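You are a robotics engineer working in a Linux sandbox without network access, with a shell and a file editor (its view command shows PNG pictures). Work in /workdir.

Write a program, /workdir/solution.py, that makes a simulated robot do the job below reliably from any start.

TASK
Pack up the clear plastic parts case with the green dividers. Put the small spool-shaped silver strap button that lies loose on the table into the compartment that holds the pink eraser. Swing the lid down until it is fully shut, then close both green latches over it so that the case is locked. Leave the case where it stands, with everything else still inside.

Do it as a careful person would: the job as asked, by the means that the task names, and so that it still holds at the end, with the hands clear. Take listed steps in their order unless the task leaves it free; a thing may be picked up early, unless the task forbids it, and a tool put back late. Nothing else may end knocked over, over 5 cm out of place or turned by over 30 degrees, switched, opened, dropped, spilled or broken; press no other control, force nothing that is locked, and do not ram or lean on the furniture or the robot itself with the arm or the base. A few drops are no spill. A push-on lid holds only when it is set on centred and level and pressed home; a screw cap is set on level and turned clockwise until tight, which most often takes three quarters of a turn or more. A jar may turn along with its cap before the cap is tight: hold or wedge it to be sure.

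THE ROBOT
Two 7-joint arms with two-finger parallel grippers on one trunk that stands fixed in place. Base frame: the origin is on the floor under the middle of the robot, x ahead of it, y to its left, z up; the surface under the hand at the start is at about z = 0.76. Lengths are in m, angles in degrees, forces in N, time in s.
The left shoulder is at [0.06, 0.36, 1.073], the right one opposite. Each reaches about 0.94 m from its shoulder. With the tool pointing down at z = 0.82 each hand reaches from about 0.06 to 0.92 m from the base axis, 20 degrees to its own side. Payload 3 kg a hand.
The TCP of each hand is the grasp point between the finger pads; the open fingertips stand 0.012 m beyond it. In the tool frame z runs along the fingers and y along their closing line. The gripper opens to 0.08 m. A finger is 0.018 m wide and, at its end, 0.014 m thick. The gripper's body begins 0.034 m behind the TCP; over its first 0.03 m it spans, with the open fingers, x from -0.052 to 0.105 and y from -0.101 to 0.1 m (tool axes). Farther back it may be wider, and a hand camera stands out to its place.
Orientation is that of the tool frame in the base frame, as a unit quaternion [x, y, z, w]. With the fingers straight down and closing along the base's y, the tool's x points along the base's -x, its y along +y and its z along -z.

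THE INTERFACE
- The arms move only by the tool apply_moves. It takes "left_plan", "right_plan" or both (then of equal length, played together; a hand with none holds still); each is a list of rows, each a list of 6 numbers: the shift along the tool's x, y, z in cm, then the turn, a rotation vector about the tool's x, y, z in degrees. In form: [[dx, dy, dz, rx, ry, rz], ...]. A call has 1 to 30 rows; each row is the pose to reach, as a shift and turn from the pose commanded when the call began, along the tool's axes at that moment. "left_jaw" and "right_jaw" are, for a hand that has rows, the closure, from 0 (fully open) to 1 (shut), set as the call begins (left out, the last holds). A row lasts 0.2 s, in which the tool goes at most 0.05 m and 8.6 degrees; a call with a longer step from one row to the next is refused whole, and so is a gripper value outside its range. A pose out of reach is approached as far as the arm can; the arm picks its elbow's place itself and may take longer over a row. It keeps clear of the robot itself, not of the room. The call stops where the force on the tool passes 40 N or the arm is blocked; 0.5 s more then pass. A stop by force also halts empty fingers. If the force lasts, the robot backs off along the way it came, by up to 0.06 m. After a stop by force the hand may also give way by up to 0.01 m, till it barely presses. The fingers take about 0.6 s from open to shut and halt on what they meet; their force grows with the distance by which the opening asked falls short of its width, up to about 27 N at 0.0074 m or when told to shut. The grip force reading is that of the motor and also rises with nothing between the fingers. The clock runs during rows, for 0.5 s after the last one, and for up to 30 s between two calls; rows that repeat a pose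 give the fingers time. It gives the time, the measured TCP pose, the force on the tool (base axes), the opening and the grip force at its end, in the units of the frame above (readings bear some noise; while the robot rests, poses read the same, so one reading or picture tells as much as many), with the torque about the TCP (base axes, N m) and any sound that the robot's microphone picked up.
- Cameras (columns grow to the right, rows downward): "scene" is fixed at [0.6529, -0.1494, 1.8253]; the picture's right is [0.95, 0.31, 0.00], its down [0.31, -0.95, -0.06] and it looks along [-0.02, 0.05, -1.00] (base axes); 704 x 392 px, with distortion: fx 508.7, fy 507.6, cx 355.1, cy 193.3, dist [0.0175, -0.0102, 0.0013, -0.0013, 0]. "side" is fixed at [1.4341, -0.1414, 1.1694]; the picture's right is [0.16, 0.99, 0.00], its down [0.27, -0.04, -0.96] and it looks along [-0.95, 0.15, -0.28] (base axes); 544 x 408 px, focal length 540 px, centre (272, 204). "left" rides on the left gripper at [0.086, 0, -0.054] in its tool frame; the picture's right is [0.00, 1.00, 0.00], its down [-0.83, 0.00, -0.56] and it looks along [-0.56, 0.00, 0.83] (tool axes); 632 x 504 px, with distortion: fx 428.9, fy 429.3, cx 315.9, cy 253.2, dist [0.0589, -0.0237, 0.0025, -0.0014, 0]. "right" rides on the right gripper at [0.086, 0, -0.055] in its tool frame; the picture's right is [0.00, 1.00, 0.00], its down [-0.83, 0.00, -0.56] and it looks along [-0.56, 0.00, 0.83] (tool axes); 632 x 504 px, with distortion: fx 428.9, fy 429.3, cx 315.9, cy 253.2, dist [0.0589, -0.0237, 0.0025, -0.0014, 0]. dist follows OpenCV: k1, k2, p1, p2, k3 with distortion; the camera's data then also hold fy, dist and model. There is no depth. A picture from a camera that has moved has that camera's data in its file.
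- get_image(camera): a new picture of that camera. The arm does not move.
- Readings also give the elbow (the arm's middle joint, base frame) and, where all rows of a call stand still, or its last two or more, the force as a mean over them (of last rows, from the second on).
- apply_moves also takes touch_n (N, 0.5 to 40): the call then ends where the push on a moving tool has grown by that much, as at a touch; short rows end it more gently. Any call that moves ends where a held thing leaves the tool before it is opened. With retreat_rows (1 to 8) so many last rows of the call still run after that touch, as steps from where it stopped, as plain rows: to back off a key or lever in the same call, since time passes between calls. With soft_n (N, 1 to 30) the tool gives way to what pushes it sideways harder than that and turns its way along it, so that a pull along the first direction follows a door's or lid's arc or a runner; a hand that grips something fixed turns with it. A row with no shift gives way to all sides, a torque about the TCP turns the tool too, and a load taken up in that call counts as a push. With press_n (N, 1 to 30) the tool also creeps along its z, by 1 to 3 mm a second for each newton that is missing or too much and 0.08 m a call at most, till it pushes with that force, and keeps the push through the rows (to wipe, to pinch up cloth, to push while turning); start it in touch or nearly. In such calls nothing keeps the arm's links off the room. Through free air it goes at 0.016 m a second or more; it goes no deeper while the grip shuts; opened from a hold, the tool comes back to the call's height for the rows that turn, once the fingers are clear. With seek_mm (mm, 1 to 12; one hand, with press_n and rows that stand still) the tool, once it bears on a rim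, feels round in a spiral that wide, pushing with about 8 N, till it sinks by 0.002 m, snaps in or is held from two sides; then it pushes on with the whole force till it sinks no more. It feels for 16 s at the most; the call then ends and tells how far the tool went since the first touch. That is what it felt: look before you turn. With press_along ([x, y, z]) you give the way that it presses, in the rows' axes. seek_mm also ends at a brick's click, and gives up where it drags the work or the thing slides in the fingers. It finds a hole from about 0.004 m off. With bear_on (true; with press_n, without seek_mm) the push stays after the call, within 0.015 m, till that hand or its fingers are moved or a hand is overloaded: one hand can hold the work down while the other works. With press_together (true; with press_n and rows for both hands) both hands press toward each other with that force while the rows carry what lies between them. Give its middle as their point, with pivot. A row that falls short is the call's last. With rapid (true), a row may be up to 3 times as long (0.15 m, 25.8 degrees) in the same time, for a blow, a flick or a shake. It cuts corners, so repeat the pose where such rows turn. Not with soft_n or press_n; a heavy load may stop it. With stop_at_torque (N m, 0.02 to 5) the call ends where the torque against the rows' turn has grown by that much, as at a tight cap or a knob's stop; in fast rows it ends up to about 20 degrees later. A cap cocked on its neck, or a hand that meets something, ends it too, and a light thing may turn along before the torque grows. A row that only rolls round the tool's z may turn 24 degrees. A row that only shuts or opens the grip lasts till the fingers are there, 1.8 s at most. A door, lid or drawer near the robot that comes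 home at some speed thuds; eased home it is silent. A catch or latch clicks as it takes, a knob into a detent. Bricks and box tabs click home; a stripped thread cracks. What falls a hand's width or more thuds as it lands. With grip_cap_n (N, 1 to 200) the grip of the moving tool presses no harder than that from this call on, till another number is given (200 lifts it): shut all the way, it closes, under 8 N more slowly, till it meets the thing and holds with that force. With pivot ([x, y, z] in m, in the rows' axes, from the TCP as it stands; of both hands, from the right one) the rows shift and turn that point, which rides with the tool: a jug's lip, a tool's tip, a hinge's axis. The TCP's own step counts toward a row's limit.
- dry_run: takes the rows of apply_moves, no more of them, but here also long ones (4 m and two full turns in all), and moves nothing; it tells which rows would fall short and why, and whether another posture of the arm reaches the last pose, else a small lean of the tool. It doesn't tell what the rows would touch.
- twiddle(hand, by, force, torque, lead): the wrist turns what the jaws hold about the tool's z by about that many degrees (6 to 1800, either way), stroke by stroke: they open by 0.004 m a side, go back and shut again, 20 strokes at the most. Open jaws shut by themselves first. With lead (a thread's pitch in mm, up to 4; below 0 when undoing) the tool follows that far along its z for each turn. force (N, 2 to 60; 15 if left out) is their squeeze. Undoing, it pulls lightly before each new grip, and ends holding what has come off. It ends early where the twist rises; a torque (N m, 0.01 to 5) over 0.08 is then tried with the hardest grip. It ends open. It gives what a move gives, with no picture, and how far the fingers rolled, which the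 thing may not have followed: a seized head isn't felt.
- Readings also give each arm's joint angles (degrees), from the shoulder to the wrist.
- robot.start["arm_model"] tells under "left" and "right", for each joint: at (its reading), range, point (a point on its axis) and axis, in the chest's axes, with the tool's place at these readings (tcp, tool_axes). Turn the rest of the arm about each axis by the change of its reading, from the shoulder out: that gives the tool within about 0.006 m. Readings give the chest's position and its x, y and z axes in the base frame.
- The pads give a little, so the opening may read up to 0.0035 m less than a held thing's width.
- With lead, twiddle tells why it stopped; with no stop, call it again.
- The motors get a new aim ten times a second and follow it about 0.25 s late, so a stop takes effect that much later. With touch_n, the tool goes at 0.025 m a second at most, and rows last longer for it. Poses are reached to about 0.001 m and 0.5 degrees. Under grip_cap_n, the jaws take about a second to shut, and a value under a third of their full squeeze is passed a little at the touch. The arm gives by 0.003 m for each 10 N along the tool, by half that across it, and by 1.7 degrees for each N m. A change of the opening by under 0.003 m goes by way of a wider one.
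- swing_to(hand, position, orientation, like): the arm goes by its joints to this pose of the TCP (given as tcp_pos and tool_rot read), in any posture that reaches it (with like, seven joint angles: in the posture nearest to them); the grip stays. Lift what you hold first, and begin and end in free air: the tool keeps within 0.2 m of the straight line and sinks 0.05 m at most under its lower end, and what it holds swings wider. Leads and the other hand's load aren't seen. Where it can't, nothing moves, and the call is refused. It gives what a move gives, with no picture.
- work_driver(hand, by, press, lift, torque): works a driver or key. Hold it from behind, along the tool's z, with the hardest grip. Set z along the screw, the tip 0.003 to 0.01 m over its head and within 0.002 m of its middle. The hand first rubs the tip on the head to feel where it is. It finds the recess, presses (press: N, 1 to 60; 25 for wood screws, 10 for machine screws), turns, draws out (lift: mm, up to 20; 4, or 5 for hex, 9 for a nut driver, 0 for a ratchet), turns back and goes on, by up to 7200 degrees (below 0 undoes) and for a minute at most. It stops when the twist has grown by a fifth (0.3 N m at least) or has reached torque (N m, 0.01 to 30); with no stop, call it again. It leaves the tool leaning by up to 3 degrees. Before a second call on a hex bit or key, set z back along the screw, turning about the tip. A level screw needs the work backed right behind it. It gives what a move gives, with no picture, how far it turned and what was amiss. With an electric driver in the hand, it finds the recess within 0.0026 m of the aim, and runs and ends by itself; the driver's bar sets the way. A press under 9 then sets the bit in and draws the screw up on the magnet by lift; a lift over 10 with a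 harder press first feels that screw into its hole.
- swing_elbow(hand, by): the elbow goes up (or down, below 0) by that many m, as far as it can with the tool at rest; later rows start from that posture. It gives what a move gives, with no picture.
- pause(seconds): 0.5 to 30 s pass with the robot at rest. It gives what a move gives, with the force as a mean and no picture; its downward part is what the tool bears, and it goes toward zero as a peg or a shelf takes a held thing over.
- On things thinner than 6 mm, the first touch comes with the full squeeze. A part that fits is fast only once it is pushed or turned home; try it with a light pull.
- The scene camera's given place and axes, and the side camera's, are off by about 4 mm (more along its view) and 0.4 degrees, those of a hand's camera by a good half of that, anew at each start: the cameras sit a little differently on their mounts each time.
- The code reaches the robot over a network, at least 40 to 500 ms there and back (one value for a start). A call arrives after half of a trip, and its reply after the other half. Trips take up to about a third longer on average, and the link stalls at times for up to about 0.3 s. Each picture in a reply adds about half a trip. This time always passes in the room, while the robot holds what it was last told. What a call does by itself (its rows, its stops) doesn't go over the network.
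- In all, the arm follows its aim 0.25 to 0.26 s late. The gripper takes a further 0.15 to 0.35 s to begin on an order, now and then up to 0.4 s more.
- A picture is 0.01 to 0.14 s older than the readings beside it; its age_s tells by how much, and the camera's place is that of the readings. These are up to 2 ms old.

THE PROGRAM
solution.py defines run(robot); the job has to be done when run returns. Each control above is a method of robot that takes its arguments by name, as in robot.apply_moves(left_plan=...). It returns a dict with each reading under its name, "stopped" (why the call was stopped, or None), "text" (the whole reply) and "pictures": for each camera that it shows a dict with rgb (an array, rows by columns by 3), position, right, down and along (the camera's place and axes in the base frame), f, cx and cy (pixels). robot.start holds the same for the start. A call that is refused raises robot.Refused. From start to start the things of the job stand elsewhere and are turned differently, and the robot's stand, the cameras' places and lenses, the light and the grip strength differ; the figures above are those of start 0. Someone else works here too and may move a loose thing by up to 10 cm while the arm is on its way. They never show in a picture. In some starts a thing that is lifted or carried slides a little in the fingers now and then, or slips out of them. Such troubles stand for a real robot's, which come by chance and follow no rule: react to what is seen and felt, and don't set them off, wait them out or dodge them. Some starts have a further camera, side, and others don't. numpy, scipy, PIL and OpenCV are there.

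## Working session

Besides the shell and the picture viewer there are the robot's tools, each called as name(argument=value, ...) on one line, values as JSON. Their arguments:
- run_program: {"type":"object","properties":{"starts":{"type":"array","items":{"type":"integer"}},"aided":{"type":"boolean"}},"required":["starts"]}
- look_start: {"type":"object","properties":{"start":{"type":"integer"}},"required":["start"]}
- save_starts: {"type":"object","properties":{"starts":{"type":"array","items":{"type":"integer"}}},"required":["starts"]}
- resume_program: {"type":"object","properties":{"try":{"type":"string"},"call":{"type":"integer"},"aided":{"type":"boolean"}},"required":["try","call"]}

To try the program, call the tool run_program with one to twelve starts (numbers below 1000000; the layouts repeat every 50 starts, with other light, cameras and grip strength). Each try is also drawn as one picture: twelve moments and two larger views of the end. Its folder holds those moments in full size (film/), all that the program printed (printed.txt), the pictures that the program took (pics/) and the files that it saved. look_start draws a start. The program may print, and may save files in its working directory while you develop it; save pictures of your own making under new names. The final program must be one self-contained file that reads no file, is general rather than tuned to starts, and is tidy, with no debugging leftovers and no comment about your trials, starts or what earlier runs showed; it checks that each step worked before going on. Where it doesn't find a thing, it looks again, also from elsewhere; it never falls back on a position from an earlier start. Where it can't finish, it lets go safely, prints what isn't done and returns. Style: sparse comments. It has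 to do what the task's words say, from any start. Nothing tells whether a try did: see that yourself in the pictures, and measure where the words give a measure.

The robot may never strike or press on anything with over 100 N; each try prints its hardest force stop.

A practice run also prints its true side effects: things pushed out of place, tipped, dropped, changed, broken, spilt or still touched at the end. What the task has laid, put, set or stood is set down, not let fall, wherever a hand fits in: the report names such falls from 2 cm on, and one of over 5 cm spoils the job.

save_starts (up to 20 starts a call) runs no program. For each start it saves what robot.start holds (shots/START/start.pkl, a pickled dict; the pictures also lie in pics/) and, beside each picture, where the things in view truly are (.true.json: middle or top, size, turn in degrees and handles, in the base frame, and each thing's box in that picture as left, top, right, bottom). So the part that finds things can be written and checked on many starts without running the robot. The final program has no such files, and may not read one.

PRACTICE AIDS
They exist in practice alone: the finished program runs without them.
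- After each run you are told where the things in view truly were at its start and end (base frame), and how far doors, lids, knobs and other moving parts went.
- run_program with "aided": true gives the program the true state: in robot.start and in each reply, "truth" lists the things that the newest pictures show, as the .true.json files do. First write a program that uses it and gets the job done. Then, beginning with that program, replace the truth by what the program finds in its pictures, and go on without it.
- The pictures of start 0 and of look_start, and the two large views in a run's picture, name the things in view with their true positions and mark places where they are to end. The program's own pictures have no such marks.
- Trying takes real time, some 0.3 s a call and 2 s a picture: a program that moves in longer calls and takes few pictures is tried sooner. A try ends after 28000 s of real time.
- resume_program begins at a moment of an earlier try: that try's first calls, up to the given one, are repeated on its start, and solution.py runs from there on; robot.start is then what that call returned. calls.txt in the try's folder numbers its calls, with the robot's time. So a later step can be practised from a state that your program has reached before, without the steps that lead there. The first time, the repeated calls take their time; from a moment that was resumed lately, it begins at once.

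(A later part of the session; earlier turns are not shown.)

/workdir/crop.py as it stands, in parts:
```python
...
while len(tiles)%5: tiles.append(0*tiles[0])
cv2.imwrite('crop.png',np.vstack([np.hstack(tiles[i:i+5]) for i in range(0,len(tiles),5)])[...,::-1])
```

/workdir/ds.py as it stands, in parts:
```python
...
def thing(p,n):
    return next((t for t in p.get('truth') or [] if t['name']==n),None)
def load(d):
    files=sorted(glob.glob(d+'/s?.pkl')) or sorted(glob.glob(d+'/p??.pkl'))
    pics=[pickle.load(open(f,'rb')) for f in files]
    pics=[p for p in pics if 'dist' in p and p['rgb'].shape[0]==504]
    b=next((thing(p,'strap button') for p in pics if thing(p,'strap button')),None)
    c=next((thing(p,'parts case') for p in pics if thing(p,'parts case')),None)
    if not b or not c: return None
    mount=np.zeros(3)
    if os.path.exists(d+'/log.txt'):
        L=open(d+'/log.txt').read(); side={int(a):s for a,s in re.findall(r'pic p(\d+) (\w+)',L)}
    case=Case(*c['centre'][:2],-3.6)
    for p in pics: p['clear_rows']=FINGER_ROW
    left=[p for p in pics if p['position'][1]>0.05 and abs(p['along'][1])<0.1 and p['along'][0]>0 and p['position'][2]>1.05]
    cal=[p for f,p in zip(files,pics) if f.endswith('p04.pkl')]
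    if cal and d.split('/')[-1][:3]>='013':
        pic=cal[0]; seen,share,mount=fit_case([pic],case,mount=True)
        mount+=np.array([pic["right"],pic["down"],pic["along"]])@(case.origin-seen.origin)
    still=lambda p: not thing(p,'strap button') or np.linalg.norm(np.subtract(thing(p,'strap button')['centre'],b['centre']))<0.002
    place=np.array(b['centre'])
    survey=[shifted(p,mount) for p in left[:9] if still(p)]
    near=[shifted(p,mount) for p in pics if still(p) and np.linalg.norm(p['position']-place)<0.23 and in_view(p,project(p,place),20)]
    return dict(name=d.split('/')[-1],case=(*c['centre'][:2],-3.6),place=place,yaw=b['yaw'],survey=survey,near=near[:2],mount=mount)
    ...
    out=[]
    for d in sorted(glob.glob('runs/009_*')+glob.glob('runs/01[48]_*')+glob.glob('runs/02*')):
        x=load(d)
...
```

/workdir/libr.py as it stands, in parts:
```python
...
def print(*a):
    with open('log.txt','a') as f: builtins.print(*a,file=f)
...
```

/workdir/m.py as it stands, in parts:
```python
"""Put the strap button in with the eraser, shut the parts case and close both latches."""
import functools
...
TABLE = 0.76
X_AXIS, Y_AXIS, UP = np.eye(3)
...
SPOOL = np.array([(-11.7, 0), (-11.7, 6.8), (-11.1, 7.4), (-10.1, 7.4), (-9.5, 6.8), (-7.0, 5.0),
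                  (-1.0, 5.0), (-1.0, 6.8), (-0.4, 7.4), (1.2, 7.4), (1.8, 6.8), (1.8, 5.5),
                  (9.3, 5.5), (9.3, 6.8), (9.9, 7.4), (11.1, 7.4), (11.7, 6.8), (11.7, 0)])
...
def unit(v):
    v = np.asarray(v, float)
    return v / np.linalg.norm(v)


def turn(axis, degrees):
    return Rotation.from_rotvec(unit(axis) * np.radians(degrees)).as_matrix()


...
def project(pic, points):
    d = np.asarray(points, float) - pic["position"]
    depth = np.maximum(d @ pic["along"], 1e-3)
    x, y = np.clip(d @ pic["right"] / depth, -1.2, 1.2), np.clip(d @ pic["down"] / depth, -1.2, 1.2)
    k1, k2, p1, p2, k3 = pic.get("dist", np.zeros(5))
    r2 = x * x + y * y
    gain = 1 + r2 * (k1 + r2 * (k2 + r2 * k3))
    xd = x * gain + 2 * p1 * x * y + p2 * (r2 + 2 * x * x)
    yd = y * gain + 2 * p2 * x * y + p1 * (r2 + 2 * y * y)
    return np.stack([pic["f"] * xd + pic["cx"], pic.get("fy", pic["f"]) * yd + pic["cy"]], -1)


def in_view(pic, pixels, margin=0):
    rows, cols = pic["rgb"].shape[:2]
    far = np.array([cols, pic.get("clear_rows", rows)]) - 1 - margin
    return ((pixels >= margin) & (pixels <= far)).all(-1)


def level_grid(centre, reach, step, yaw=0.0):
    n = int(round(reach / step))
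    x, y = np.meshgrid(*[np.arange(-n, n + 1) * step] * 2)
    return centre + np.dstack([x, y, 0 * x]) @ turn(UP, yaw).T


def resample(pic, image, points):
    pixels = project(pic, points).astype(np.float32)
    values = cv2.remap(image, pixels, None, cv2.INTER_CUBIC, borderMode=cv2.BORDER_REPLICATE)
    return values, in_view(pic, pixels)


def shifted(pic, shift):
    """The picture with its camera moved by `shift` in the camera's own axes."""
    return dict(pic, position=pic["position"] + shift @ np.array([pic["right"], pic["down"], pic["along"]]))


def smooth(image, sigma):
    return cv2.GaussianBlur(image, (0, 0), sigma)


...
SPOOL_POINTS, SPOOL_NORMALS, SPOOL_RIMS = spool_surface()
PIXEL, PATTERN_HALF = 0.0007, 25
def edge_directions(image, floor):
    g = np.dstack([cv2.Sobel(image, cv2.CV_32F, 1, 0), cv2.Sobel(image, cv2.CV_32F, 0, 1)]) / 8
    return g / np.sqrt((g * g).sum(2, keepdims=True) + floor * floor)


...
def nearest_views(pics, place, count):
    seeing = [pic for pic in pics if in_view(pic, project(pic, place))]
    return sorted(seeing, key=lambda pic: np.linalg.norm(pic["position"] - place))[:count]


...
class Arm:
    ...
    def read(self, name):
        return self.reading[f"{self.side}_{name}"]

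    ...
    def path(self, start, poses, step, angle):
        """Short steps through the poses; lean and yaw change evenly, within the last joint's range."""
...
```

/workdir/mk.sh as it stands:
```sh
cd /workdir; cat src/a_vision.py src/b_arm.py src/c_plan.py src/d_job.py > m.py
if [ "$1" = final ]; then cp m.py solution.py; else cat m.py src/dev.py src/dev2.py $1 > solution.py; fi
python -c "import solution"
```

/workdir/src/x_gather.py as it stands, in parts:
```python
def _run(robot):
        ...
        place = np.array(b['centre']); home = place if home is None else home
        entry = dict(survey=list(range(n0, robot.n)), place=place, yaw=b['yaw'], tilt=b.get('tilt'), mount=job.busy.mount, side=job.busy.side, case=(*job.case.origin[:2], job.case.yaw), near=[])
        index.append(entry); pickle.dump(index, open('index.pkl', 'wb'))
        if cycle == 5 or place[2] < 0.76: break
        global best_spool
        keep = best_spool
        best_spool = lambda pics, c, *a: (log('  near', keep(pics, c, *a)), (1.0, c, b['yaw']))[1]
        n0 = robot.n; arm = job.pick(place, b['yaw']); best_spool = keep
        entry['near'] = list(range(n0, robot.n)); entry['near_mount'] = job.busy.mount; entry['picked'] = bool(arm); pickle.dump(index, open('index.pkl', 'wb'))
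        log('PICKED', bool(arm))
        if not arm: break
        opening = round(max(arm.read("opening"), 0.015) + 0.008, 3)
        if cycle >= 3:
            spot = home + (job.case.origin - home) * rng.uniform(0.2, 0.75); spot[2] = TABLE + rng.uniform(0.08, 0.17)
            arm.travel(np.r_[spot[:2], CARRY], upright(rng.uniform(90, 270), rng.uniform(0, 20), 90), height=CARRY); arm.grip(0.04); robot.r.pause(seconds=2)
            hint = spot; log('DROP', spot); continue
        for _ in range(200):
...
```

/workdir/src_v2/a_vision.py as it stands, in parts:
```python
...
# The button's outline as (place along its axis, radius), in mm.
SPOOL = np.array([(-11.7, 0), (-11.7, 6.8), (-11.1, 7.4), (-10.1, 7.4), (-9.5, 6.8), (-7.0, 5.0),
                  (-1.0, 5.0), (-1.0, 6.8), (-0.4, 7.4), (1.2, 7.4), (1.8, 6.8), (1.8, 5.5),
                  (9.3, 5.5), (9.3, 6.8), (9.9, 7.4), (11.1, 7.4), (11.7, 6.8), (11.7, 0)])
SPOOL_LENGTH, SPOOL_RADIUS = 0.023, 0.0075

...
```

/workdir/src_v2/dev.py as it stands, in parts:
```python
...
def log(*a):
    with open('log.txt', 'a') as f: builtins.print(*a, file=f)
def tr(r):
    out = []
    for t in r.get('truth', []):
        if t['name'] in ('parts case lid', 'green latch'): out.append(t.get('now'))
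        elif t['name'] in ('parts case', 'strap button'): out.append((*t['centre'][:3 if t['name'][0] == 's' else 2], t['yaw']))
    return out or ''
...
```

```bash
cd /workdir; cat > ds2.py <<'E'
import pickle,glob,numpy as np
from m import *
import ds
out=[]
for d in sorted(glob.glob('runs/009_*')+glob.glob('runs/01[48]_*')+glob.glob('runs/02[01]_*')):
    x=ds.load(d)
    if x: out.append(x)
for d in sorted(glob.glob('runs/*/index.pkl')):
    d=d[:-10]
    for k,e in enumerate(pickle.load(open(d+'/index.pkl','rb'))):
        L=lambda n,m: shifted(pickle.load(open(f'{d}/p{n:02d}.pkl','rb')),m)
        out.append(dict(name=f'{d[5:]}.{k}',case=e['case'],place=e['place'],yaw=e['yaw'],survey=[L(n,e['mount']) for n in e['survey']],near=[L(n,e.get('near_mount')) for n in e['near']]))
# button in the case
for d in sorted(glob.glob('runs/01[48]_*')+glob.glob('runs/02[01]_*')):
    x=ds.load(d)
    for f in sorted(glob.glob(d+'/p??.pkl')):
        p=pickle.load(open(f,'rb')); b=ds.thing(p,'strap button'); lid=ds.thing(p,'parts case lid')
        if b and b['centre'][1]<0 and b['centre'][2]<0.775 and lid and lid['now']>90 and p['position'][2]<1.03:
            out.append(dict(name=x['name']+'.in',case=x['case'],place=np.array(b['centre']),yaw=b['yaw'],survey=[],near=[shifted(p,x['mount'])])); break
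for x in out:
    for p in x['survey']+x['near']: p.pop('truth',None)
pickle.dump(out,open('ds.pkl','wb')); print(len(out),sum(len(x['near']) for x in out))
tiles=[]
for x in out:
    for p in x['near'][:1]:
        g=level_grid(x['place'],0.022,0.0004,x['yaw']); im,_=resample(p,p['rgb'],g); im=im[12:-12].copy(); cv2.putText(im,x['name'].split('start')[1],(2,10),0,.35,(255,0,0),1); tiles.append(im)
while len(tiles)%11: tiles.append(0*tiles[0])
cv2.imwrite('crop.png',np.vstack([np.hstack(tiles[i:i+11]) for i in range(0,len(tiles),11)])[...,::-1])
E
python ds2.py; ls -la ds.pkl
```

```text
94 74
-rw-r--r-- 1 agent agent 558408006 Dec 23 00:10 ds.pkl
```

View /workdir/crop.png

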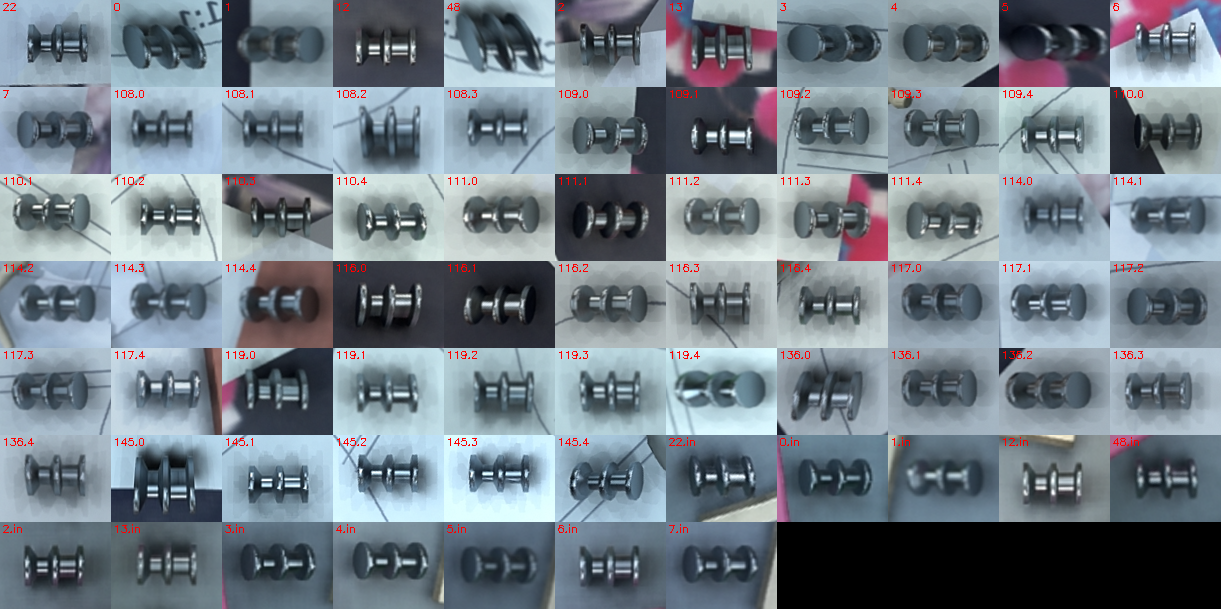

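```bash
cd /workdir; cat > t30.py <<'E'
import pickle
from m import *
D=pickle.load(open('ds.pkl','rb'))
PX,H=0.00035,60
def fine_surface(ds=0.12,na=300):
    run=np.r_[0,np.cumsum(np.linalg.norm(np.diff(SPOOL,axis=0),axis=1))]
    s,r=(np.interp(np.arange(0,run[-1],ds),run,c) for c in SPOOL.T); a=np.linspace(0,2*np.pi,na)[:,None]; d_s,d_r=np.gradient(s),np.gradient(r)
    P=np.dstack([s+0*a,r*np.cos(a),r*np.sin(a)]).reshape(-1,3)/1000; N=np.dstack([-d_r+0*a,d_s*np.cos(a),d_s*np.sin(a)]).reshape(-1,3)
    return P,N/np.linalg.norm(N,axis=1,keepdims=True)
P,N=fine_surface()
def gbuf(d):
    f=np.flatnonzero(N@d<0); f=f[np.argsort(-P[f]@d)]; p=P[f]; flat=p-d*p[:,2:]/d[2]
    c,r=np.clip((flat[:,:2]/PX+H+.5).astype(int),0,2*H).T; idx=np.full((2*H+1,2*H+1),-1); idx[r,c]=f
    return idx
out=[];tiles=[]
for x in D:
  for p in x['near']:
    d=turn(UP,x['yaw']).T@unit(x['place']-p['position']); idx=gbuf(d); body=idx>=0; n=N[idx]; rz=(d-2*(n@d)[...,None]*n)[...,2]
    g=level_grid(x['place'],(H+14)*PX,PX,x['yaw']); im,_=resample(p,p['rgb'],g); im=im.mean(2,dtype=np.float32)
    ring=np.median(np.r_[im[:10].ravel(),im[-10:].ravel()]); 
    best=None
    for gr in (0.15,1.0):
        model=np.where(body,np.where(rz<0,0.5*gr,0.15+0.7*np.clip((rz-0.8)/0.2,0,1)),gr).astype(np.float32)
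        s=cv2.matchTemplate(edge_directions(smooth(np.sqrt(im),1.2),0.08),edge_directions(smooth(model,1.5),0.004),cv2.TM_CCORR)
        if best is None or s.max()>best[0]: best=(s.max(),np.unravel_index(s.argmax(),s.shape),model)
    r0,c0=best[1]; patch=im[r0:r0+2*H+1,c0:c0+2*H+1]
    out.append(dict(name=x['name'],d=d,idx=idx,patch=patch,ring=ring,off=(np.array([c0,r0])-14)*PX*1000,rz=rz))
    if len(tiles)<60 and len(out)%2: tiles+= [np.clip(patch/np.percentile(patch,99.5),0,1),best[2]]
pickle.dump((P,N,out),open('fit.pkl','wb'))
print('offset rms',np.sqrt(np.mean([o['off']**2 for o in out],0)),'mean',np.mean([o['off'] for o in out],0))
cv2.imwrite('crop.png',255*np.vstack([np.hstack(tiles[i:i+10]) for i in range(0,60,10)]))
for label,sel in (('light',lambda o:o['ring']>140),('dark',lambda o:o['ring']<75)):
    O=[o for o in out if sel(o)]; print(label,len(O),'ring',np.mean([o['ring'] for o in O]))
    for part,f in (('face',lambda p,n:np.abs(n[...,0])>0.95),('neck',lambda p,n:(np.abs(n[...,0])<0.2)&(np.hypot(p[...,1],p[...,2])<0.006)),('rim',lambda p,n:(np.abs(n[...,0])<0.95)&(np.hypot(p[...,1],p[...,2])>0.0066)),('cone',lambda p,n:(np.abs(n[...,0])>0.3)&(np.abs(n[...,0])<.9)&(np.hypot(p[...,1],p[...,2])<0.0066))):
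        rz=np.concatenate([o['rz'][(o['idx']>=0)&f(P[o['idx']],N[o['idx']])] for o in O]); I=np.concatenate([o['patch'][(o['idx']>=0)&f(P[o['idx']],N[o['idx']])] for o in O])
        b=[-1,-.8,-.6,-.3,0,.3,.5,.7,.8,.9,.95,1.01]
        print(f'{part:5}',' '.join(f"{I[(rz>=a)&(rz<c)].mean():5.0f}" if ((rz>=a)&(rz<c)).sum()>50 else '    -' for a,c in zip(b,b[1:])))
    dist=np.concatenate([distance_transform_edt(o['idx']<0).ravel()*PX*1000 for o in O]); I=np.concatenate([o['patch'].ravel() for o in O])
    print('halo',[int(I[(dist>a)&(dist<=a+1)].mean()) for a in range(12)])
E
python t30.py
```

```text
offset rms [1.42577622 1.34512383] mean [-0.12297297 -0.175     ]
light 52 ring 193.63461
face     95    89    94     -     -     -     -     -     -     -     -
neck     91    92    91    90    80    70    70    76    96   113   138
rim     111   106    99    94    90    93    90    92   102   110   127
cone     97    92    86    82    66    59    70    75   101     -     -
halo [129, 145, 154, 161, 167, 172, 177, 180, 183, 184, 184, 184]
dark 6 ring 61.333332
face     25    34    44     -     -     -     -     -     -     -     -
neck     21    26    26    35    49    61    64    86   101   135   162
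rim      45    52    64    72    78    90   101   113   131   146   155
cone     29    30    34    46    38    40    43     -     -     -     -
halo [55, 53, 57, 61, 64, 67, 69, 71, 74, 74, 75, 78][ WARN:0@1.375] global loadsave.cpp:1063 imwrite_ Unsupported depth image for selected encoder is fallbacked to CV_8U.
```

View /workdir/crop.png

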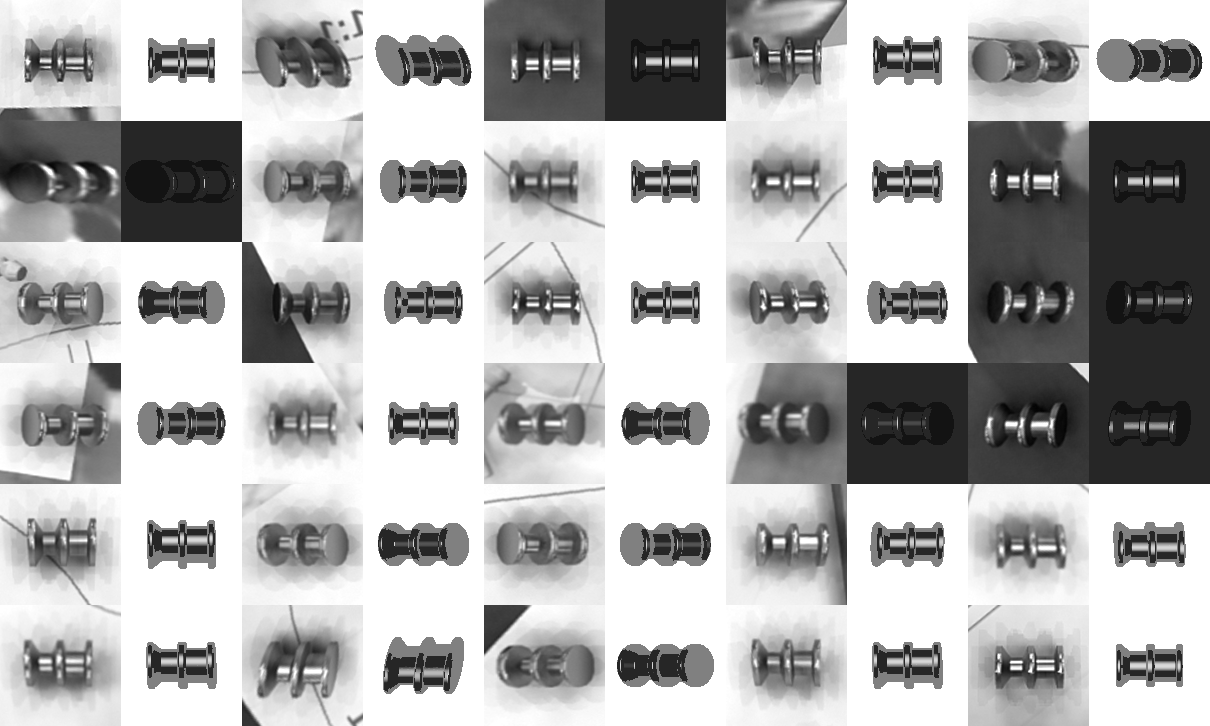

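```bash
cd /workdir; cat > t31.py <<'E'
import pickle
from m import *
D=pickle.load(open('ds.pkl','rb')); PX=0.0001; H=190
pat=[]
for x in D:
  for p in x['near']:
    R=turn(UP,x['yaw']); d=unit(x['place']-p['position'])
    if abs(d@R[:,0])>0.16: continue
    e1=unit(R[:,0]-d*(d@R[:,0])); e2=np.cross(e1,d); t=np.arange(-H,H+1)*PX
    g=x['place']+t[None,:,None]*e1+t[:,None,None]*e2
    im=resample(p,p['rgb'],g)[0].mean(2,dtype=np.float32); ring=np.median(np.r_[im[:20].ravel(),im[-20:].ravel()])
    if ring>140 and np.std(np.r_[im[:20].ravel(),im[-20:].ravel()])<25: pat.append(im/ring)
print(len(pat))
ref=pat[0][40:-40,40:-40]
for it in range(4):
    al=[]
    for im in pat:
        s=cv2.matchTemplate(im,ref,cv2.TM_CCOEFF_NORMED); r,c=np.unravel_index(s.argmax(),s.shape); al.append((im[r:r+301,c:c+301],r-40,c-40))
    ref=np.mean([a[0] for a in al],0); sh=np.mean([a[1:] for a in al],0)
    ref=cv2.warpAffine(ref,np.float32([[1,0,sh[1]],[0,1,sh[0]]]),(301,301),borderMode=cv2.BORDER_REPLICATE)
big=cv2.cvtColor(np.uint8(np.clip((cv2.resize(ref,(903,903),interpolation=cv2.INTER_CUBIC)-0.25)/0.7,0,1)*255),cv2.COLOR_GRAY2BGR)
for k in range(-14,15,2):
    cv2.line(big,(451+30*k,0),(451+30*k,12),(0,0,255)); cv2.putText(big,str(k),(445+30*k,26),0,.45,(0,0,255)); cv2.line(big,(0,451+30*k),(12,451+30*k),(0,0,255)); cv2.putText(big,str(k),(14,455+30*k),0,.45,(0,0,255))
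cv2.polylines(big,[np.int32(451+30*SPOOL)],False,(0,200,0))
cv2.imwrite('crop.png',big)
gy=np.abs(np.gradient(smooth(ref,3),axis=0))
for s in np.arange(-12,12.1,1):
    col=gy[:,150+int(s*10)]; a=60+col[60:125].argmax(); b=175+col[175:240].argmax(); print(f'{s:.0f}:{(b-a)/20:.1f}',end=' ')
E
python t31.py
```

```text
15
-12:7.3 -11:7.4 -10:7.4 -9:7.2 -8:5.2 -7:4.0 -6:3.5 -5:3.5 -4:3.5 -3:3.5 -2:3.6 -1:7.2 0:4.9 1:7.5 2:7.1 3:3.4 4:3.3 5:3.4 6:3.4 7:3.4 8:3.4 9:7.2 10:7.4 11:7.4 12:7.4 
```

View /workdir/crop.png

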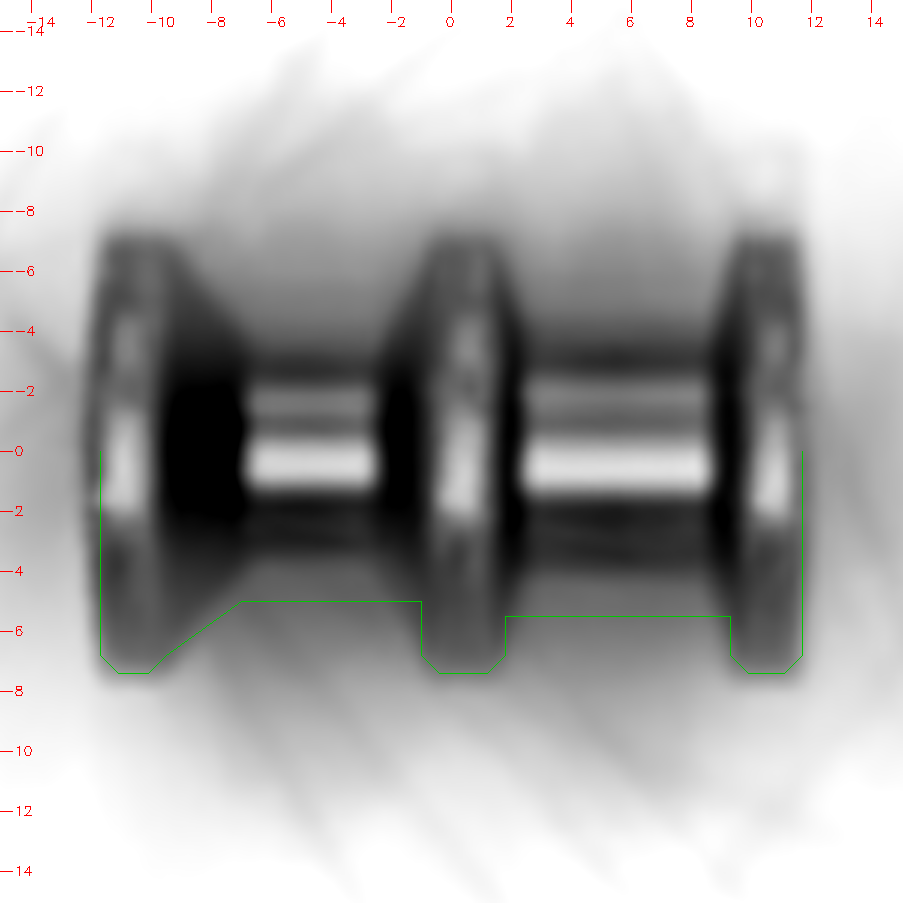

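```bash
cd /workdir; python - <<'E'
import re
p='src/a_vision.py'; s=open(p).read()
a=s.index("SPOOL = np.array("); b=s.index("SPOOL_LENGTH, SPOOL_RADIUS")
s=s[:a]+'''SPOOL = np.array([(-11.8, 0), (-11.7, 6.8), (-11.2, 7.4), (-10.0, 7.4), (-9.5, 7.0), (-6.8, 3.6),
                  (-2.5, 3.6), (-0.8, 7.0), (-0.3, 7.4), (1.2, 7.4), (1.7, 7.0), (2.4, 4.0),
                  (8.7, 4.0), (9.4, 7.0), (9.9, 7.4), (11.2, 7.4), (11.7, 6.8), (11.8, 0)])
'''+s[b:]
open(p,'w').write(s)
s=open('t30.py').read()
s=s.replace("('face',lambda p,n:np.abs(n[...,0])>0.95)","('face',lambda p,n:(np.abs(n[...,0])>0.95)&(np.abs(p[...,0])>.0115))").replace("(np.abs(n[...,0])>0.3)&(np.abs(n[...,0])<.9)&","(np.abs(n[...,0])>0.3)&(np.abs(p[...,0])<.011)&").replace("np.hypot(p[...,1],p[...,2])>0.0066","np.hypot(p[...,1],p[...,2])>0.007").replace("255*np.vstack([np.hstack(tiles[i:i+10]) for i in range(0,60,10)])","np.uint8(255*np.vstack([np.hstack(tiles[i:i+10]) for i in range(0,30,10)]))")
open('t30.py','w').write(s)
E
sh mk.sh; python t30.py
```

```text
offset rms [1.37494472 1.61111008] mean [-0.05675676 -0.08513514]
light 52 ring 193.63461
face     94    96   130     -     -     -     -     -     -     -     -
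neck     82    86    78    75    80    83    78    82   110   123   158
rim     117   110   101    96    91    89    90    94   108   113   135
cone     84    73    71    64    65    83     -     -     -     -     -
halo [127, 144, 153, 160, 167, 172, 177, 180, 183, 185, 184, 185]
dark 6 ring 61.333332
face     29    34     -     -     -     -     -     -     -     -     -
neck     22    36    34    41    59    70    79   103   118   141   129
rim      49    51    63    65    78    89    91   111   117   119   114
cone     34    38    42    39    42     -     -     -     -     -     -
halo [58, 59, 60, 63, 65, 67, 70, 73, 75, 75, 77, 79]
```

```bash
cd /workdir; cat > nv.py <<'E'
from m import *
import m
PAR=dict(dark=0.25,light=1.0,mid=0.5,face=0.5,gup=0.15,sky=0.2,hi=0.45,hiw=0.15,inner=0.75,rim=0.1,halo=0.45,halos=0.003,blur=0.85,floor=0.006,isig=0.57,ifloor=0.15,rfloor=0.03,wr=0.5,wb=0.5,wc=0.0)
SIZE=2*PATTERN_HALF+1
RAD=np.hypot(SPOOL_POINTS[:,1],SPOOL_POINTS[:,2])
INNER=((np.abs(SPOOL_NORMALS[:,0])>0.3)&(np.abs(SPOOL_POINTS[:,0])<0.011)&(RAD<0.007)); RIMS=RAD>=0.007
@functools.lru_cache(maxsize=None)
def gbuf(sx,sy,yaw):
    rot=turn(UP,yaw); d=rot.T@unit((sx,sy,-1)); f=np.flatnonzero(SPOOL_NORMALS@d<0); f=f[np.argsort(-SPOOL_POINTS[f]@d)]
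    p=SPOOL_POINTS[f]; flat=(p-d*p[:,2:]/d[2])@rot.T; col,row=np.clip((2*flat[:,:2]/PIXEL+SIZE).astype(int),0,2*SIZE-1).T
    idx=np.full((2*SIZE,2*SIZE),-1,np.int32); idx[row,col]=f; where=np.flatnonzero(idx>=0); i=idx.ravel()[where]; n=SPOOL_NORMALS[i]
    return where.astype(np.int16),np.float32(d[2]-2*(n@d)*n[:,2]),INNER[i],RIMS[i]
CACHE={}
def patterns(sx,sy,yaw):
    key=(sx,sy,yaw)
    if key not in CACHE:
        q=PAR; where,rz,inner,rims=gbuf(*key); up=(1+rz)/2; shade=np.where(inner,q['inner'],1)
        im=np.zeros((4*SIZE*SIZE,3),np.float32)
        im[where]=np.c_[np.ones(len(rz)),shade*(q['face']+(q['gup']-q['face'])*up),shade*(q['sky']*up+q['hi']*np.exp((rz-1)/q['hiw']))+q['rim']*rims]
        body,mirror,shine=cv2.split(smooth(cv2.resize(im.reshape(2*SIZE,2*SIZE,3),(SIZE,SIZE),interpolation=cv2.INTER_AREA),q['blur']))
        lit=mirror+(1-body)*(1-q['halo']*np.minimum(1,2*smooth(body,q['halos']/PIXEL)))
        T=[edge_directions(shine+q[g]*lit,q['floor']) for g in ('dark','light')]
        axis=np.float32(turn(UP,yaw)[:2,0]); T.append(((edge_directions(shine,q['rfloor'])@axis)*(body>0.9))[...,None]*axis)
        CACHE[key]=[t/(30*np.linalg.norm(t)) for t in T]
    return CACHE[key]
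def cut(pic,centre,reach):
    rgb,seen=resample(pic,pic['rgb'],level_grid(centre,reach+PATTERN_HALF*PIXEL,PIXEL)); sight=centre-pic['position']
    inner=np.s_[PATTERN_HALF:-PATTERN_HALF,PATTERN_HALF:-PATTERN_HALF]
    if 'white' not in pic: pic['white']=((pic['rgb'][::4,::4]/255)**6).mean((0,1))**(1/6)
    return rgb,cv2.erode(seen.astype(np.uint8),np.ones((35,35)))[inner]>0,tuple(np.round(sight[:2]/-sight[2]/0.125)*0.125),pic['white']
def scores(c,yaws):
    rgb,whole,slope,white=c; q=PAR; inner=np.s_[PATTERN_HALF:-PATTERN_HALF,PATTERN_HALF:-PATTERN_HALF]
    edges=edge_directions(smooth(np.sqrt(rgb.mean(2,dtype=np.float32)),q['isig']),q['ifloor'])
    dark,light,ribs=np.swapaxes([[cv2.matchTemplate(edges,p,cv2.TM_CCORR) for p in patterns(*slope,int(y)%360)] for y in yaws],0,1)
    busy=smooth((edges*edges).sum(2),0.003/PIXEL)[inner]
    s=np.maximum(dark,light).clip(0)*(2*ribs.clip(0.01))**q['wr']*busy**q['wb']
    if q['wc']:
        col=smooth(rgb.astype(np.float32),0.003/PIXEL)[inner]/white; s=s*np.exp(-q['wc']*(col.std(2)/(col.mean(2)+10)))
    return np.where(whole,s**(1/(1+q['wr']+q['wb'])),np.nan)
def combine(views):
    views=np.array(views); n=len(views); count=(~np.isnan(views)).sum(0); views=np.nan_to_num(views)
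    if n>1: views=np.array([[smooth(cv2.dilate(s,np.ones((3,3))),0.6) for s in v] for v in views])
    return views.sum(0)/np.maximum(count,min(2,n))
def best(pics,centre,reach,yaws):
    s=combine([scores(cut(p,centre,reach),yaws) for p in pics]); k,r,c=np.unravel_index(s.argmax(),s.shape)
    return float(s[k,r,c]),level_grid(centre,reach,PIXEL)[r,c],int(yaws[k])%360
def candidates(pics,top=24):
    tiles=level_grid(np.array([0.66,0,TABLE+SPOOL_RADIUS]),0.6,0.06).reshape(-1,3); tiles=tiles[np.abs(tiles[:,0]-0.66)<0.33]
    peaks=[(*best([p],t,0.031,range(0,180,15)),p) for t in tiles for p in nearest_views(pics,t,2)]
    hits=[]
    for s0,place,yaw,p in sorted(peaks,key=lambda h:-h[0])[:top]:
        ray=place-p['position']; here=[]
        for ground in (0,0.006,0.012,0.018,0.024):
            c=place+ray*ground/ray[2]; views=nearest_views(pics,c,4)
            if len(views)>1: here.append((*best(views,c,0.003,[yaw+a for a in (-10,0,10,170,180,190)]),s0))
        if here: hits.append(max(here,key=lambda h:h[0]-1.0*(h[1][2]-TABLE)))
    return sorted(hits,key=lambda h:-h[0])
E
cat > mine.py <<'E'
import pickle,sys,json,time,os
from nv import *
import nv
cv2.setNumThreads(1)
if os.path.exists('par.json'): PAR.update(json.load(open('par.json')))
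part=int(sys.argv[1]); D=[x for x in pickle.load(open('ds.pkl','rb')) if x['survey']][part::2]; out={}
for x in D:
    t=time.time(); H=candidates(x['survey']); out[x['name']]=H
    tr=[h for h in H if np.linalg.norm((h[1]-x['place'])[:2])<0.006]; fa=[h for h in H if np.linalg.norm((h[1]-x['place'])[:2])>0.02]
    print(x['name'],f"{time.time()-t:.0f}s",'true',tr and (round(tr[0][0],2),np.round((tr[0][1]-x['place'])*1000).astype(int).tolist(),int((tr[0][2]-x['yaw']+180)%360-180)),'false',fa and (round(fa[0][0],2),np.round(fa[0][1],2).tolist()),flush=True)
pickle.dump(out,open(f'mined{part}.pkl','wb'))
E
(python mine.py 0 > mine0.txt 2>&1 &); python mine.py 1 > mine1.txt 2>&1 & sleep 240; cat mine0.txt mine1.txt; free -g | head -2
```

```text
009_start1 12s true (0.83, [0, -1, -1], -1) false (0.44, [0.81, 0.1, 0.77])
009_start13 13s true (0.82, [-1, -1, 0], -8) false (0.44, [0.9, 0.05, 0.77])
009_start22 11s true (0.7, [0, 1, -1], -2) false (0.4, [0.44, 0.18, 0.77])
009_start31 12s true (0.75, [-3, 2, 0], -4) false (0.56, [0.67, 0.13, 0.77])
009_start42 12s true (0.82, [-3, -5, 6], -3) false (0.42, [0.89, 0.2, 0.77])
009_start5 12s true (0.79, [-1, -2, 0], 0) false (0.43, [0.58, 0.05, 0.79])
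014_start22 17s true (0.74, [0, 0, -1], -2) false (0.43, [0.94, 0.1, 0.77])
018_start1 16s true (0.84, [-1, 0, -1], -1) false (0.6, [0.98, 0.27, 0.77])
018_start48 16s true (0.79, [0, 1, -1], -2) false (0.5, [0.86, -0.05, 0.77])
021_start13 18s true (0.84, [0, 0, 0], -3) false (0.49, [0.9, 0.05, 0.77])
021_start4 16s true (0.78, [0, 1, -1], 7) false (0.5, [0.91, -0.05, 0.77])
021_start6 16s true (0.72, [-1, 1, 0], 4) false (0.46, [0.94, 0.1, 0.77])
022_start108.0 15s true (0.84, [-1, 1, -1], 0) false (0.49, [0.89, 0.06, 0.77])
022_start108.2 8s true (0.78, [1, 2, 0], 0) false (0.45, [0.57, 0.15, 0.78])
022_start108.4 13s true (0.84, [-3, 1, 0], -2) false (0.63, [0.8, -0.21, 0.77])
023_start109.1 11s true (0.79, [0, 1, 0], -4) false (0.4, [0.44, 0.18, 0.77])
023_start109.3 11s true (0.75, [0, 1, 0], 1) false (0.4, [0.5, 0.38, 0.77])
009_start12 14s true (0.61, [2, -2, 0], -1) false (0.4, [0.81, 0.1, 0.77])
009_start18 12s true (0.84, [-2, 2, -1], 0) false (0.43, [0.89, 0.22, 0.77])
009_start30 12s true (0.82, [1, -2, 0], -2) false (0.53, [0.75, 0.1, 0.78])
009_start33 11s true (0.86, [-1, 2, 0], -1) false (0.4, [0.44, 0.18, 0.77])
009_start48 11s true (0.81, [-4, 2, 5], 3) false (0.42, [0.44, 0.18, 0.77])
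009_start6 12s true (0.71, [-3, 1, 0], -6) false (0.4, [0.44, 0.18, 0.77])
018_start0 17s true (0.75, [-2, 1, 0], 5) false (0.51, [0.85, -0.05, 0.77])
018_start12 17s true (0.89, [-1, 0, 0], -1) false (0.53, [0.99, 0.1, 0.77])
020_start2 16s true (0.61, [0, 1, -1], -8) false (0.42, [0.93, 0.27, 0.77])
021_start3 18s true (0.82, [0, 0, -1], 1) false (0.56, [0.91, 0.05, 0.77])
021_start5 17s true (0.77, [0, 1, 0], 0) false (0.45, [0.94, 0.05, 0.77])
021_start7 17s true (0.74, [-2, 0, -1], -4) false (0.47, [0.96, 0.1, 0.77])
022_start108.1 12s true (0.83, [-2, 1, 0], -5) false (0.59, [0.8, -0.1, 0.77])
022_start108.3 8s true (0.72, [-1, 1, 0], -6) false (0.5, [0.65, -0.01, 0.79])
023_start109.0 14s true (0.73, [-1, 1, -1], 3) false (0.46, [0.85, -0.05, 0.77])
023_start109.2 12s true (0.77, [-1, 0, 0], -5) false (0.47, [0.72, 0.33, 0.77])
023_start109.4 14s true (0.65, [-1, 1, 0], -6) false (0.56, [0.63, -0.15, 0.79])
               total        used        free      shared  buff/cache   available
Mem:               3           1           1           0           0           2
```

```bash
cd /workdir; while pgrep -f mine.py >/dev/null; do sleep 5; done; tail -n +18 mine0.txt | cut -c5-; tail -n +18 mine1.txt | cut -c5-
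cat > falses.py <<'E'
import pickle
from nv import *
D={x['name']:x for x in pickle.load(open('ds.pkl','rb'))}; M={**pickle.load(open('mined0.pkl','rb')),**pickle.load(open('mined1.pkl','rb'))}; F=[]
for n,H in M.items():
    fa=[h for h in H if np.linalg.norm((h[1]-D[n]['place'])[:2])>0.02]
    if fa: F.append((fa[0][0],n,fa[0]))
tiles=[]
for s,n,h in sorted(F,key=lambda f:-f[0])[:36]:
    p=nearest_views(D[n]['survey'],h[1],1)[0]; im=resample(p,p['rgb'],level_grid(h[1],0.03,0.0005))[0].copy(); cv2.putText(im,f"{s:.2f} {n.split('start')[1]}",(2,10),0,.35,(255,0,0),1); cv2.circle(im,(60,60),26,(0,255,0)); tiles.append(im)
cv2.imwrite('crop.png',np.vstack([np.hstack(tiles[i:i+9]) for i in range(0,36,9)])[...,::-1])
E
python falses.py
```

```text
start109.5 14s true (0.77, [-1, 1, 0], -4) false (0.54, [0.73, -0.12, 0.77])
start110.1 12s true (0.71, [-1, 2, 0], -3) false (0.46, [0.36, -0.05, 0.77])
start110.3 13s true (0.63, [0, 1, 0], -3) false (0.41, [0.69, 0.05, 0.78])
start110.5 13s true (0.69, [0, 2, 0], -3) false (0.49, [0.65, -0.21, 0.79])
start111.1 13s true (0.83, [-1, 0, 0], 3) false (0.42, [0.68, 0.25, 0.77])
start111.3 13s true (0.98, [-3, 1, 0], -2) false (0.5, [0.44, 0.18, 0.77])
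start111.5 14s true (0.83, [-2, 1, 0], -2) false (0.5, [0.51, -0.29, 0.77])
start114.1 13s true (0.87, [-1, -1, 0], 5) false (0.5, [0.86, -0.05, 0.77])
start114.3 13s true (0.85, [-1, -1, 0], -2) false (0.57, [0.54, -0.04, 0.79])
start114.5 14s true (0.85, [-1, 0, 0], 2) false (0.77, [0.71, -0.16, 0.79])
start116.1 13s true (0.91, [-1, 1, 0], -1) false (0.43, [0.58, 0.1, 0.77])
start116.3 10s true (0.82, [0, 2, 0], -5) false (0.36, [0.62, 0.18, 0.77])
start117.0 15s true (0.82, [-1, 1, -1], 0) false (0.49, [0.76, 0.1, 0.77])
start117.2 11s true (0.85, [-1, 0, 0], 4) false (0.85, [0.85, -0.05, 0.77])
start117.4 12s true (0.8, [-1, 0, 0], -3) false (0.5, [0.71, -0.16, 0.77])
start119.0 15s true (0.82, [-1, 1, 0], 2) false (0.47, [0.86, -0.05, 0.77])
start119.2 12s true (0.83, [0, 0, 0], -3) false (0.44, [0.39, 0.18, 0.77])
start119.4 13s true (0.73, [0, 1, 0], 0) false (0.57, [0.49, -0.28, 0.77])
start136.0 14s true (0.89, [0, -1, 0], -1) false (0.47, [0.96, 0.1, 0.77])
start136.2 13s true (0.82, [1, 1, 0], -3) false (0.53, [0.85, -0.05, 0.77])
start136.4 11s true (0.82, [0, 1, 0], 2) false (0.54, [0.72, -0.14, 0.77])
start145.0 15s true (0.63, [0, 0, -1], 0) false (0.42, [0.95, 0.09, 0.77])
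start145.2 11s true (0.72, [0, 0, 0], 1) false (0.48, [0.86, -0.05, 0.77])
start145.4 12s true (0.65, [-1, 0, 0], 0) false (0.57, [0.87, 0.28, 0.77])
start110.0 18s true (0.82, [0, 1, -1], 2) false (0.49, [0.89, 0.06, 0.78])
start110.2 13s true (0.67, [0, 1, 0], -1) false (0.55, [0.7, 0.04, 0.77])
start110.4 14s true (0.62, [0, 1, 0], -7) false (0.57, [0.45, -0.31, 0.77])
start111.0 18s true (0.83, [-1, 1, -1], 0) false (0.52, [0.95, 0.1, 0.78])
start111.2 14s true (0.83, [-1, 0, 0], -6) false (0.48, [0.6, -0.13, 0.78])
start111.4 15s true (0.81, [-2, 1, 0], 4) false (0.51, [0.51, -0.29, 0.77])
start114.0 18s true (1.04, [-1, -1, -1], -4) false (0.53, [0.94, 0.11, 0.79])
start114.2 13s true (0.84, [-1, -1, 0], -4) false (0.49, [0.86, -0.05, 0.77])
start114.4 13s true (0.88, [-1, 0, -3], 0) false (0.56, [0.72, -0.15, 0.77])
start116.0 14s true (0.87, [-1, 0, 0], 2) false (0.48, [0.94, 0.1, 0.79])
start116.2 11s true (0.83, [-1, 1, 0], 4) false (0.46, [0.55, 0.4, 0.79])
start116.4 12s true (0.55, [-1, 0, 0], 1) false (0.52, [0.62, -0.15, 0.79])
start117.1 11s true (0.87, [-1, 0, 0], 1) false (0.46, [0.81, -0.15, 0.77])
start117.3 11s true (0.84, [-2, 0, 0], -4) false (0.46, [0.85, -0.05, 0.77])
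start117.5 13s true (0.84, [-1, 1, 0], -1) false (0.65, [0.64, -0.16, 0.77])
start119.1 11s true (0.84, [-1, 0, 0], 1) false (0.57, [0.54, -0.04, 0.79])
start119.3 11s true (0.85, [-1, 1, 0], -1) false (0.44, [0.62, 0.19, 0.77])
start119.5 12s true (0.76, [-1, 0, 0], 5) false (0.55, [0.7, -0.24, 0.79])
start136.1 11s true (0.84, [0, 1, 0], 3) false (0.47, [0.86, -0.05, 0.77])
start136.3 12s true (0.87, [0, 1, 0], 4) false (0.54, [0.95, -0.08, 0.77])
start136.5 12s true (0.82, [3, 0, -4], -5) false (0.5, [0.96, 0.1, 0.77])
start145.1 11s true (0.66, [-1, -1, 0], 0) false (0.47, [0.95, 0.27, 0.78])
start145.3 8s true (0.61, [1, 0, 0], -5) false (0.51, [0.87, 0.29, 0.77])
start145.5 12s true (0.64, [-1, 0, 0], -6) false (0.42, [0.83, -0.18, 0.77])
```

View /workdir/crop.png

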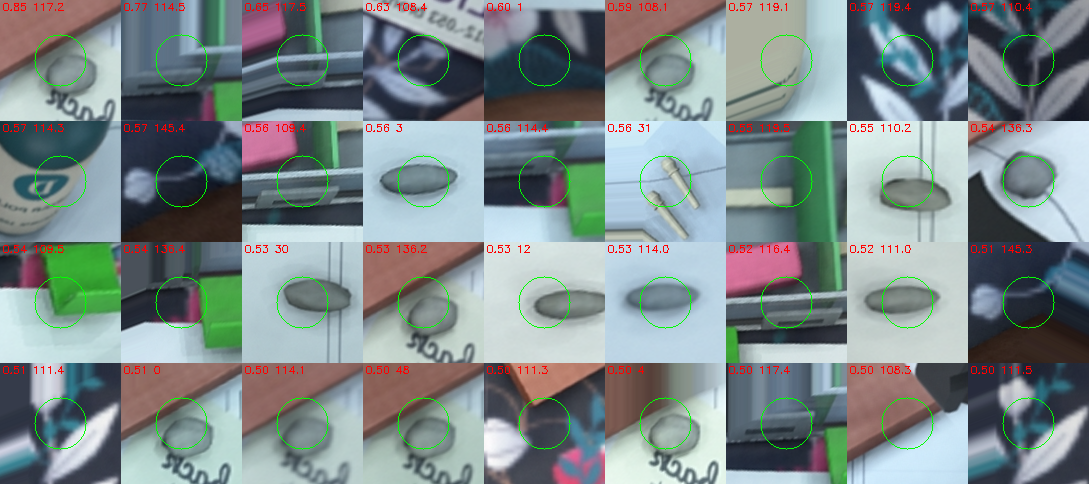

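```bash
cd /workdir; python - <<'E'
s=open('nv.py').read()
s=s.replace("""    views=np.array(views); n=len(views); count=(~np.isnan(views)).sum(0); views=np.nan_to_num(views)
    if n>1: views=np.array([[smooth(cv2.dilate(s,np.ones((3,3))),0.6) for s in v] for v in views])
    return views.sum(0)/np.maximum(count,min(2,n))""","""    views=np.array(views); n=len(views); seen=~np.isnan(views); views=np.nan_to_num(views)
    if n>1: views=np.array([[smooth(cv2.dilate(s,np.ones((3,3))),0.6) for s in v] for v in views])
    return (views*seen).sum(0)/np.maximum(seen.sum(0),min(2,n))""")
open('nv.py','w').write(s)
E
cat > prep.py <<'E'
import pickle,json,os
from nv import *
if os.path.exists('par.json'): PAR.update(json.load(open('par.json')))
D=pickle.load(open('ds.pkl','rb')); M={**pickle.load(open('mined0.pkl','rb')),**pickle.load(open('mined1.pkl','rb'))}
S=pickle.load(open('train.pkl','rb')) if os.path.exists('train.pkl') else dict(pos=[],neg=[],npos=[],nneg=[],nmiss=[])
first=not S['pos']; S['pos'],S['npos']=[],[]
for x in D:
    y0=int(round(x['yaw']/10)*10)
    if x['survey']:
        v=nearest_views(x['survey'],x['place'],4); s,c,y=best(v,x['place'],0.005,[y0-10,y0,y0+10]); S['pos'].append((x['name'],[cut(p,c,0.0021) for p in v],[y]))
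        fa=[]
        for h in M[x['name']]:
            if np.linalg.norm((h[1]-x['place'])[:2])>0.02 and all(np.linalg.norm((h[1]-f[1])[:2])>0.01 for f in fa): fa.append(h)
        for h in fa[:4 if first else 2]: S['neg'].append((x['name'],[cut(p,h[1],0.0021) for p in nearest_views(x['survey'],h[1],4)],[h[2]]))
    for p in x['near']:
        s,c,y=best([p],x['place'],0.004,[y0-10,y0,y0+10]); S['npos'].append((x['name'],[cut(p,c,0.0014)],[y]))
        yaws=np.arange(0,360,10); sc=combine([scores(cut(p,c,0.014),yaws)]); g=level_grid(c,0.014,PIXEL)
        bad=(np.linalg.norm(g-c,axis=2)>0.005)[None]|(np.abs((yaws-y+90)%180-90)>30)[:,None,None]; k,r,cc=np.unravel_index((sc*bad).argmax(),sc.shape)
        S['nmiss'].append((x['name'],[cut(p,g[r,cc],0.0007)],[yaws[k]]))
        T=[t for t in level_grid(c,0.12,0.06).reshape(-1,3) if np.linalg.norm(t-c)>0.05 and in_view(p,project(p,t))]
        H=sorted([best([p],t,0.025,range(0,180,20)) for t in T],key=lambda h:-h[0])
        for h in H[:1]: S['nneg'].append((x['name'],[cut(p,h[1],0.0014)],[h[2],h[2]+180]))
pickle.dump(S,open('train.pkl','wb')); print({k:len(v) for k,v in S.items()})
E
cat > opt.py <<'E'
import pickle,json,os,time,sys
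from nv import *
import nv
cv2.setNumThreads(1)
if os.path.exists('par.json'): PAR.update(json.load(open('par.json')))
S=pickle.load(open('train.pkl','rb'))
def ev(show=False):
    nv.CACHE.clear(); R={k:np.array([combine([scores(c,y) for c in cs]).max() for _,cs,y in v]) for k,v in S.items()}
    scale=np.median(R['pos']); T=0.05
    hi=lambda a: T*np.log(np.mean(np.exp(a/scale/T))); lo=lambda a:-hi(-a)
    pos={n:s for (n,_,_),s in zip(S['npos'],R['npos'])}; gap=np.array([pos[n]-s for (n,_,_),s in zip(S['nmiss'],R['nmiss'])])
    m=(lo(R['pos'])-hi(R['neg']),lo(R['npos'])-hi(R['nneg']),lo(gap))
    if show:
        print(np.round(m,3))
        for k in R: print(k,np.round(np.percentile(R[k],[0,5,50,95,100]),2),[S[k][i][0][4:] for i in (np.argsort(R[k]) if 'pos' in k else np.argsort(-R[k]))[:3]])
        print('gap',np.round(np.sort(gap)[:4],2),flush=True)
    return m[0]+0.6*m[1]+0.4*m[2]
if __name__=='__main__':
    t=time.time(); cur=ev(True); print(cur,time.time()-t); t0=time.time()
    for f in (1.5,1.3,1.15):
        for k in PAR:
            if k in('mid','light') : continue
            for g in (f,1/f):
                moved=False
                while time.time()-t0<float(sys.argv[1]):
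                    old=PAR[k]; PAR[k]=old*g if old else 0.5; new=ev()
                    if new>cur+0.001: cur=new; moved=True
                    else: PAR[k]=old; break
                if moved: break
        print(round(cur,3),{k:round(v,4) for k,v in PAR.items()},flush=True); json.dump(PAR,open('par.json','w'))
    ev(True)
E
time python prep.py; timeout 400 python opt.py 1 2>&1 | head -8
```

```text
{'pos': 82, 'neg': 327, 'npos': 74, 'nneg': 74, 'nmiss': 74}
[0.303 0.33  0.146]
pos [0.54 0.63 0.81 0.87 0.88] ['start116.4', 'start2', 'start145.3']
neg [0.27 0.32 0.41 0.5  0.55] ['start119.4', 'start114.5', 'start114.4']
npos [0.63 0.67 0.78 0.85 0.92] ['start145.3', 'start109.0', 'start6']
nneg [0.28 0.33 0.42 0.51 0.59] ['start119.3', 'start114.4', 'start119.2']
nmiss [0.43 0.51 0.6  0.71 0.75] ['start5.in', 'start108.2', 'start1.in']
gap [0.02 0.04 0.04 0.05]
0.5596741393299676 4.467597961425781
real	0m52.009s
user	0m51.384s
sys	0m0.812s
```

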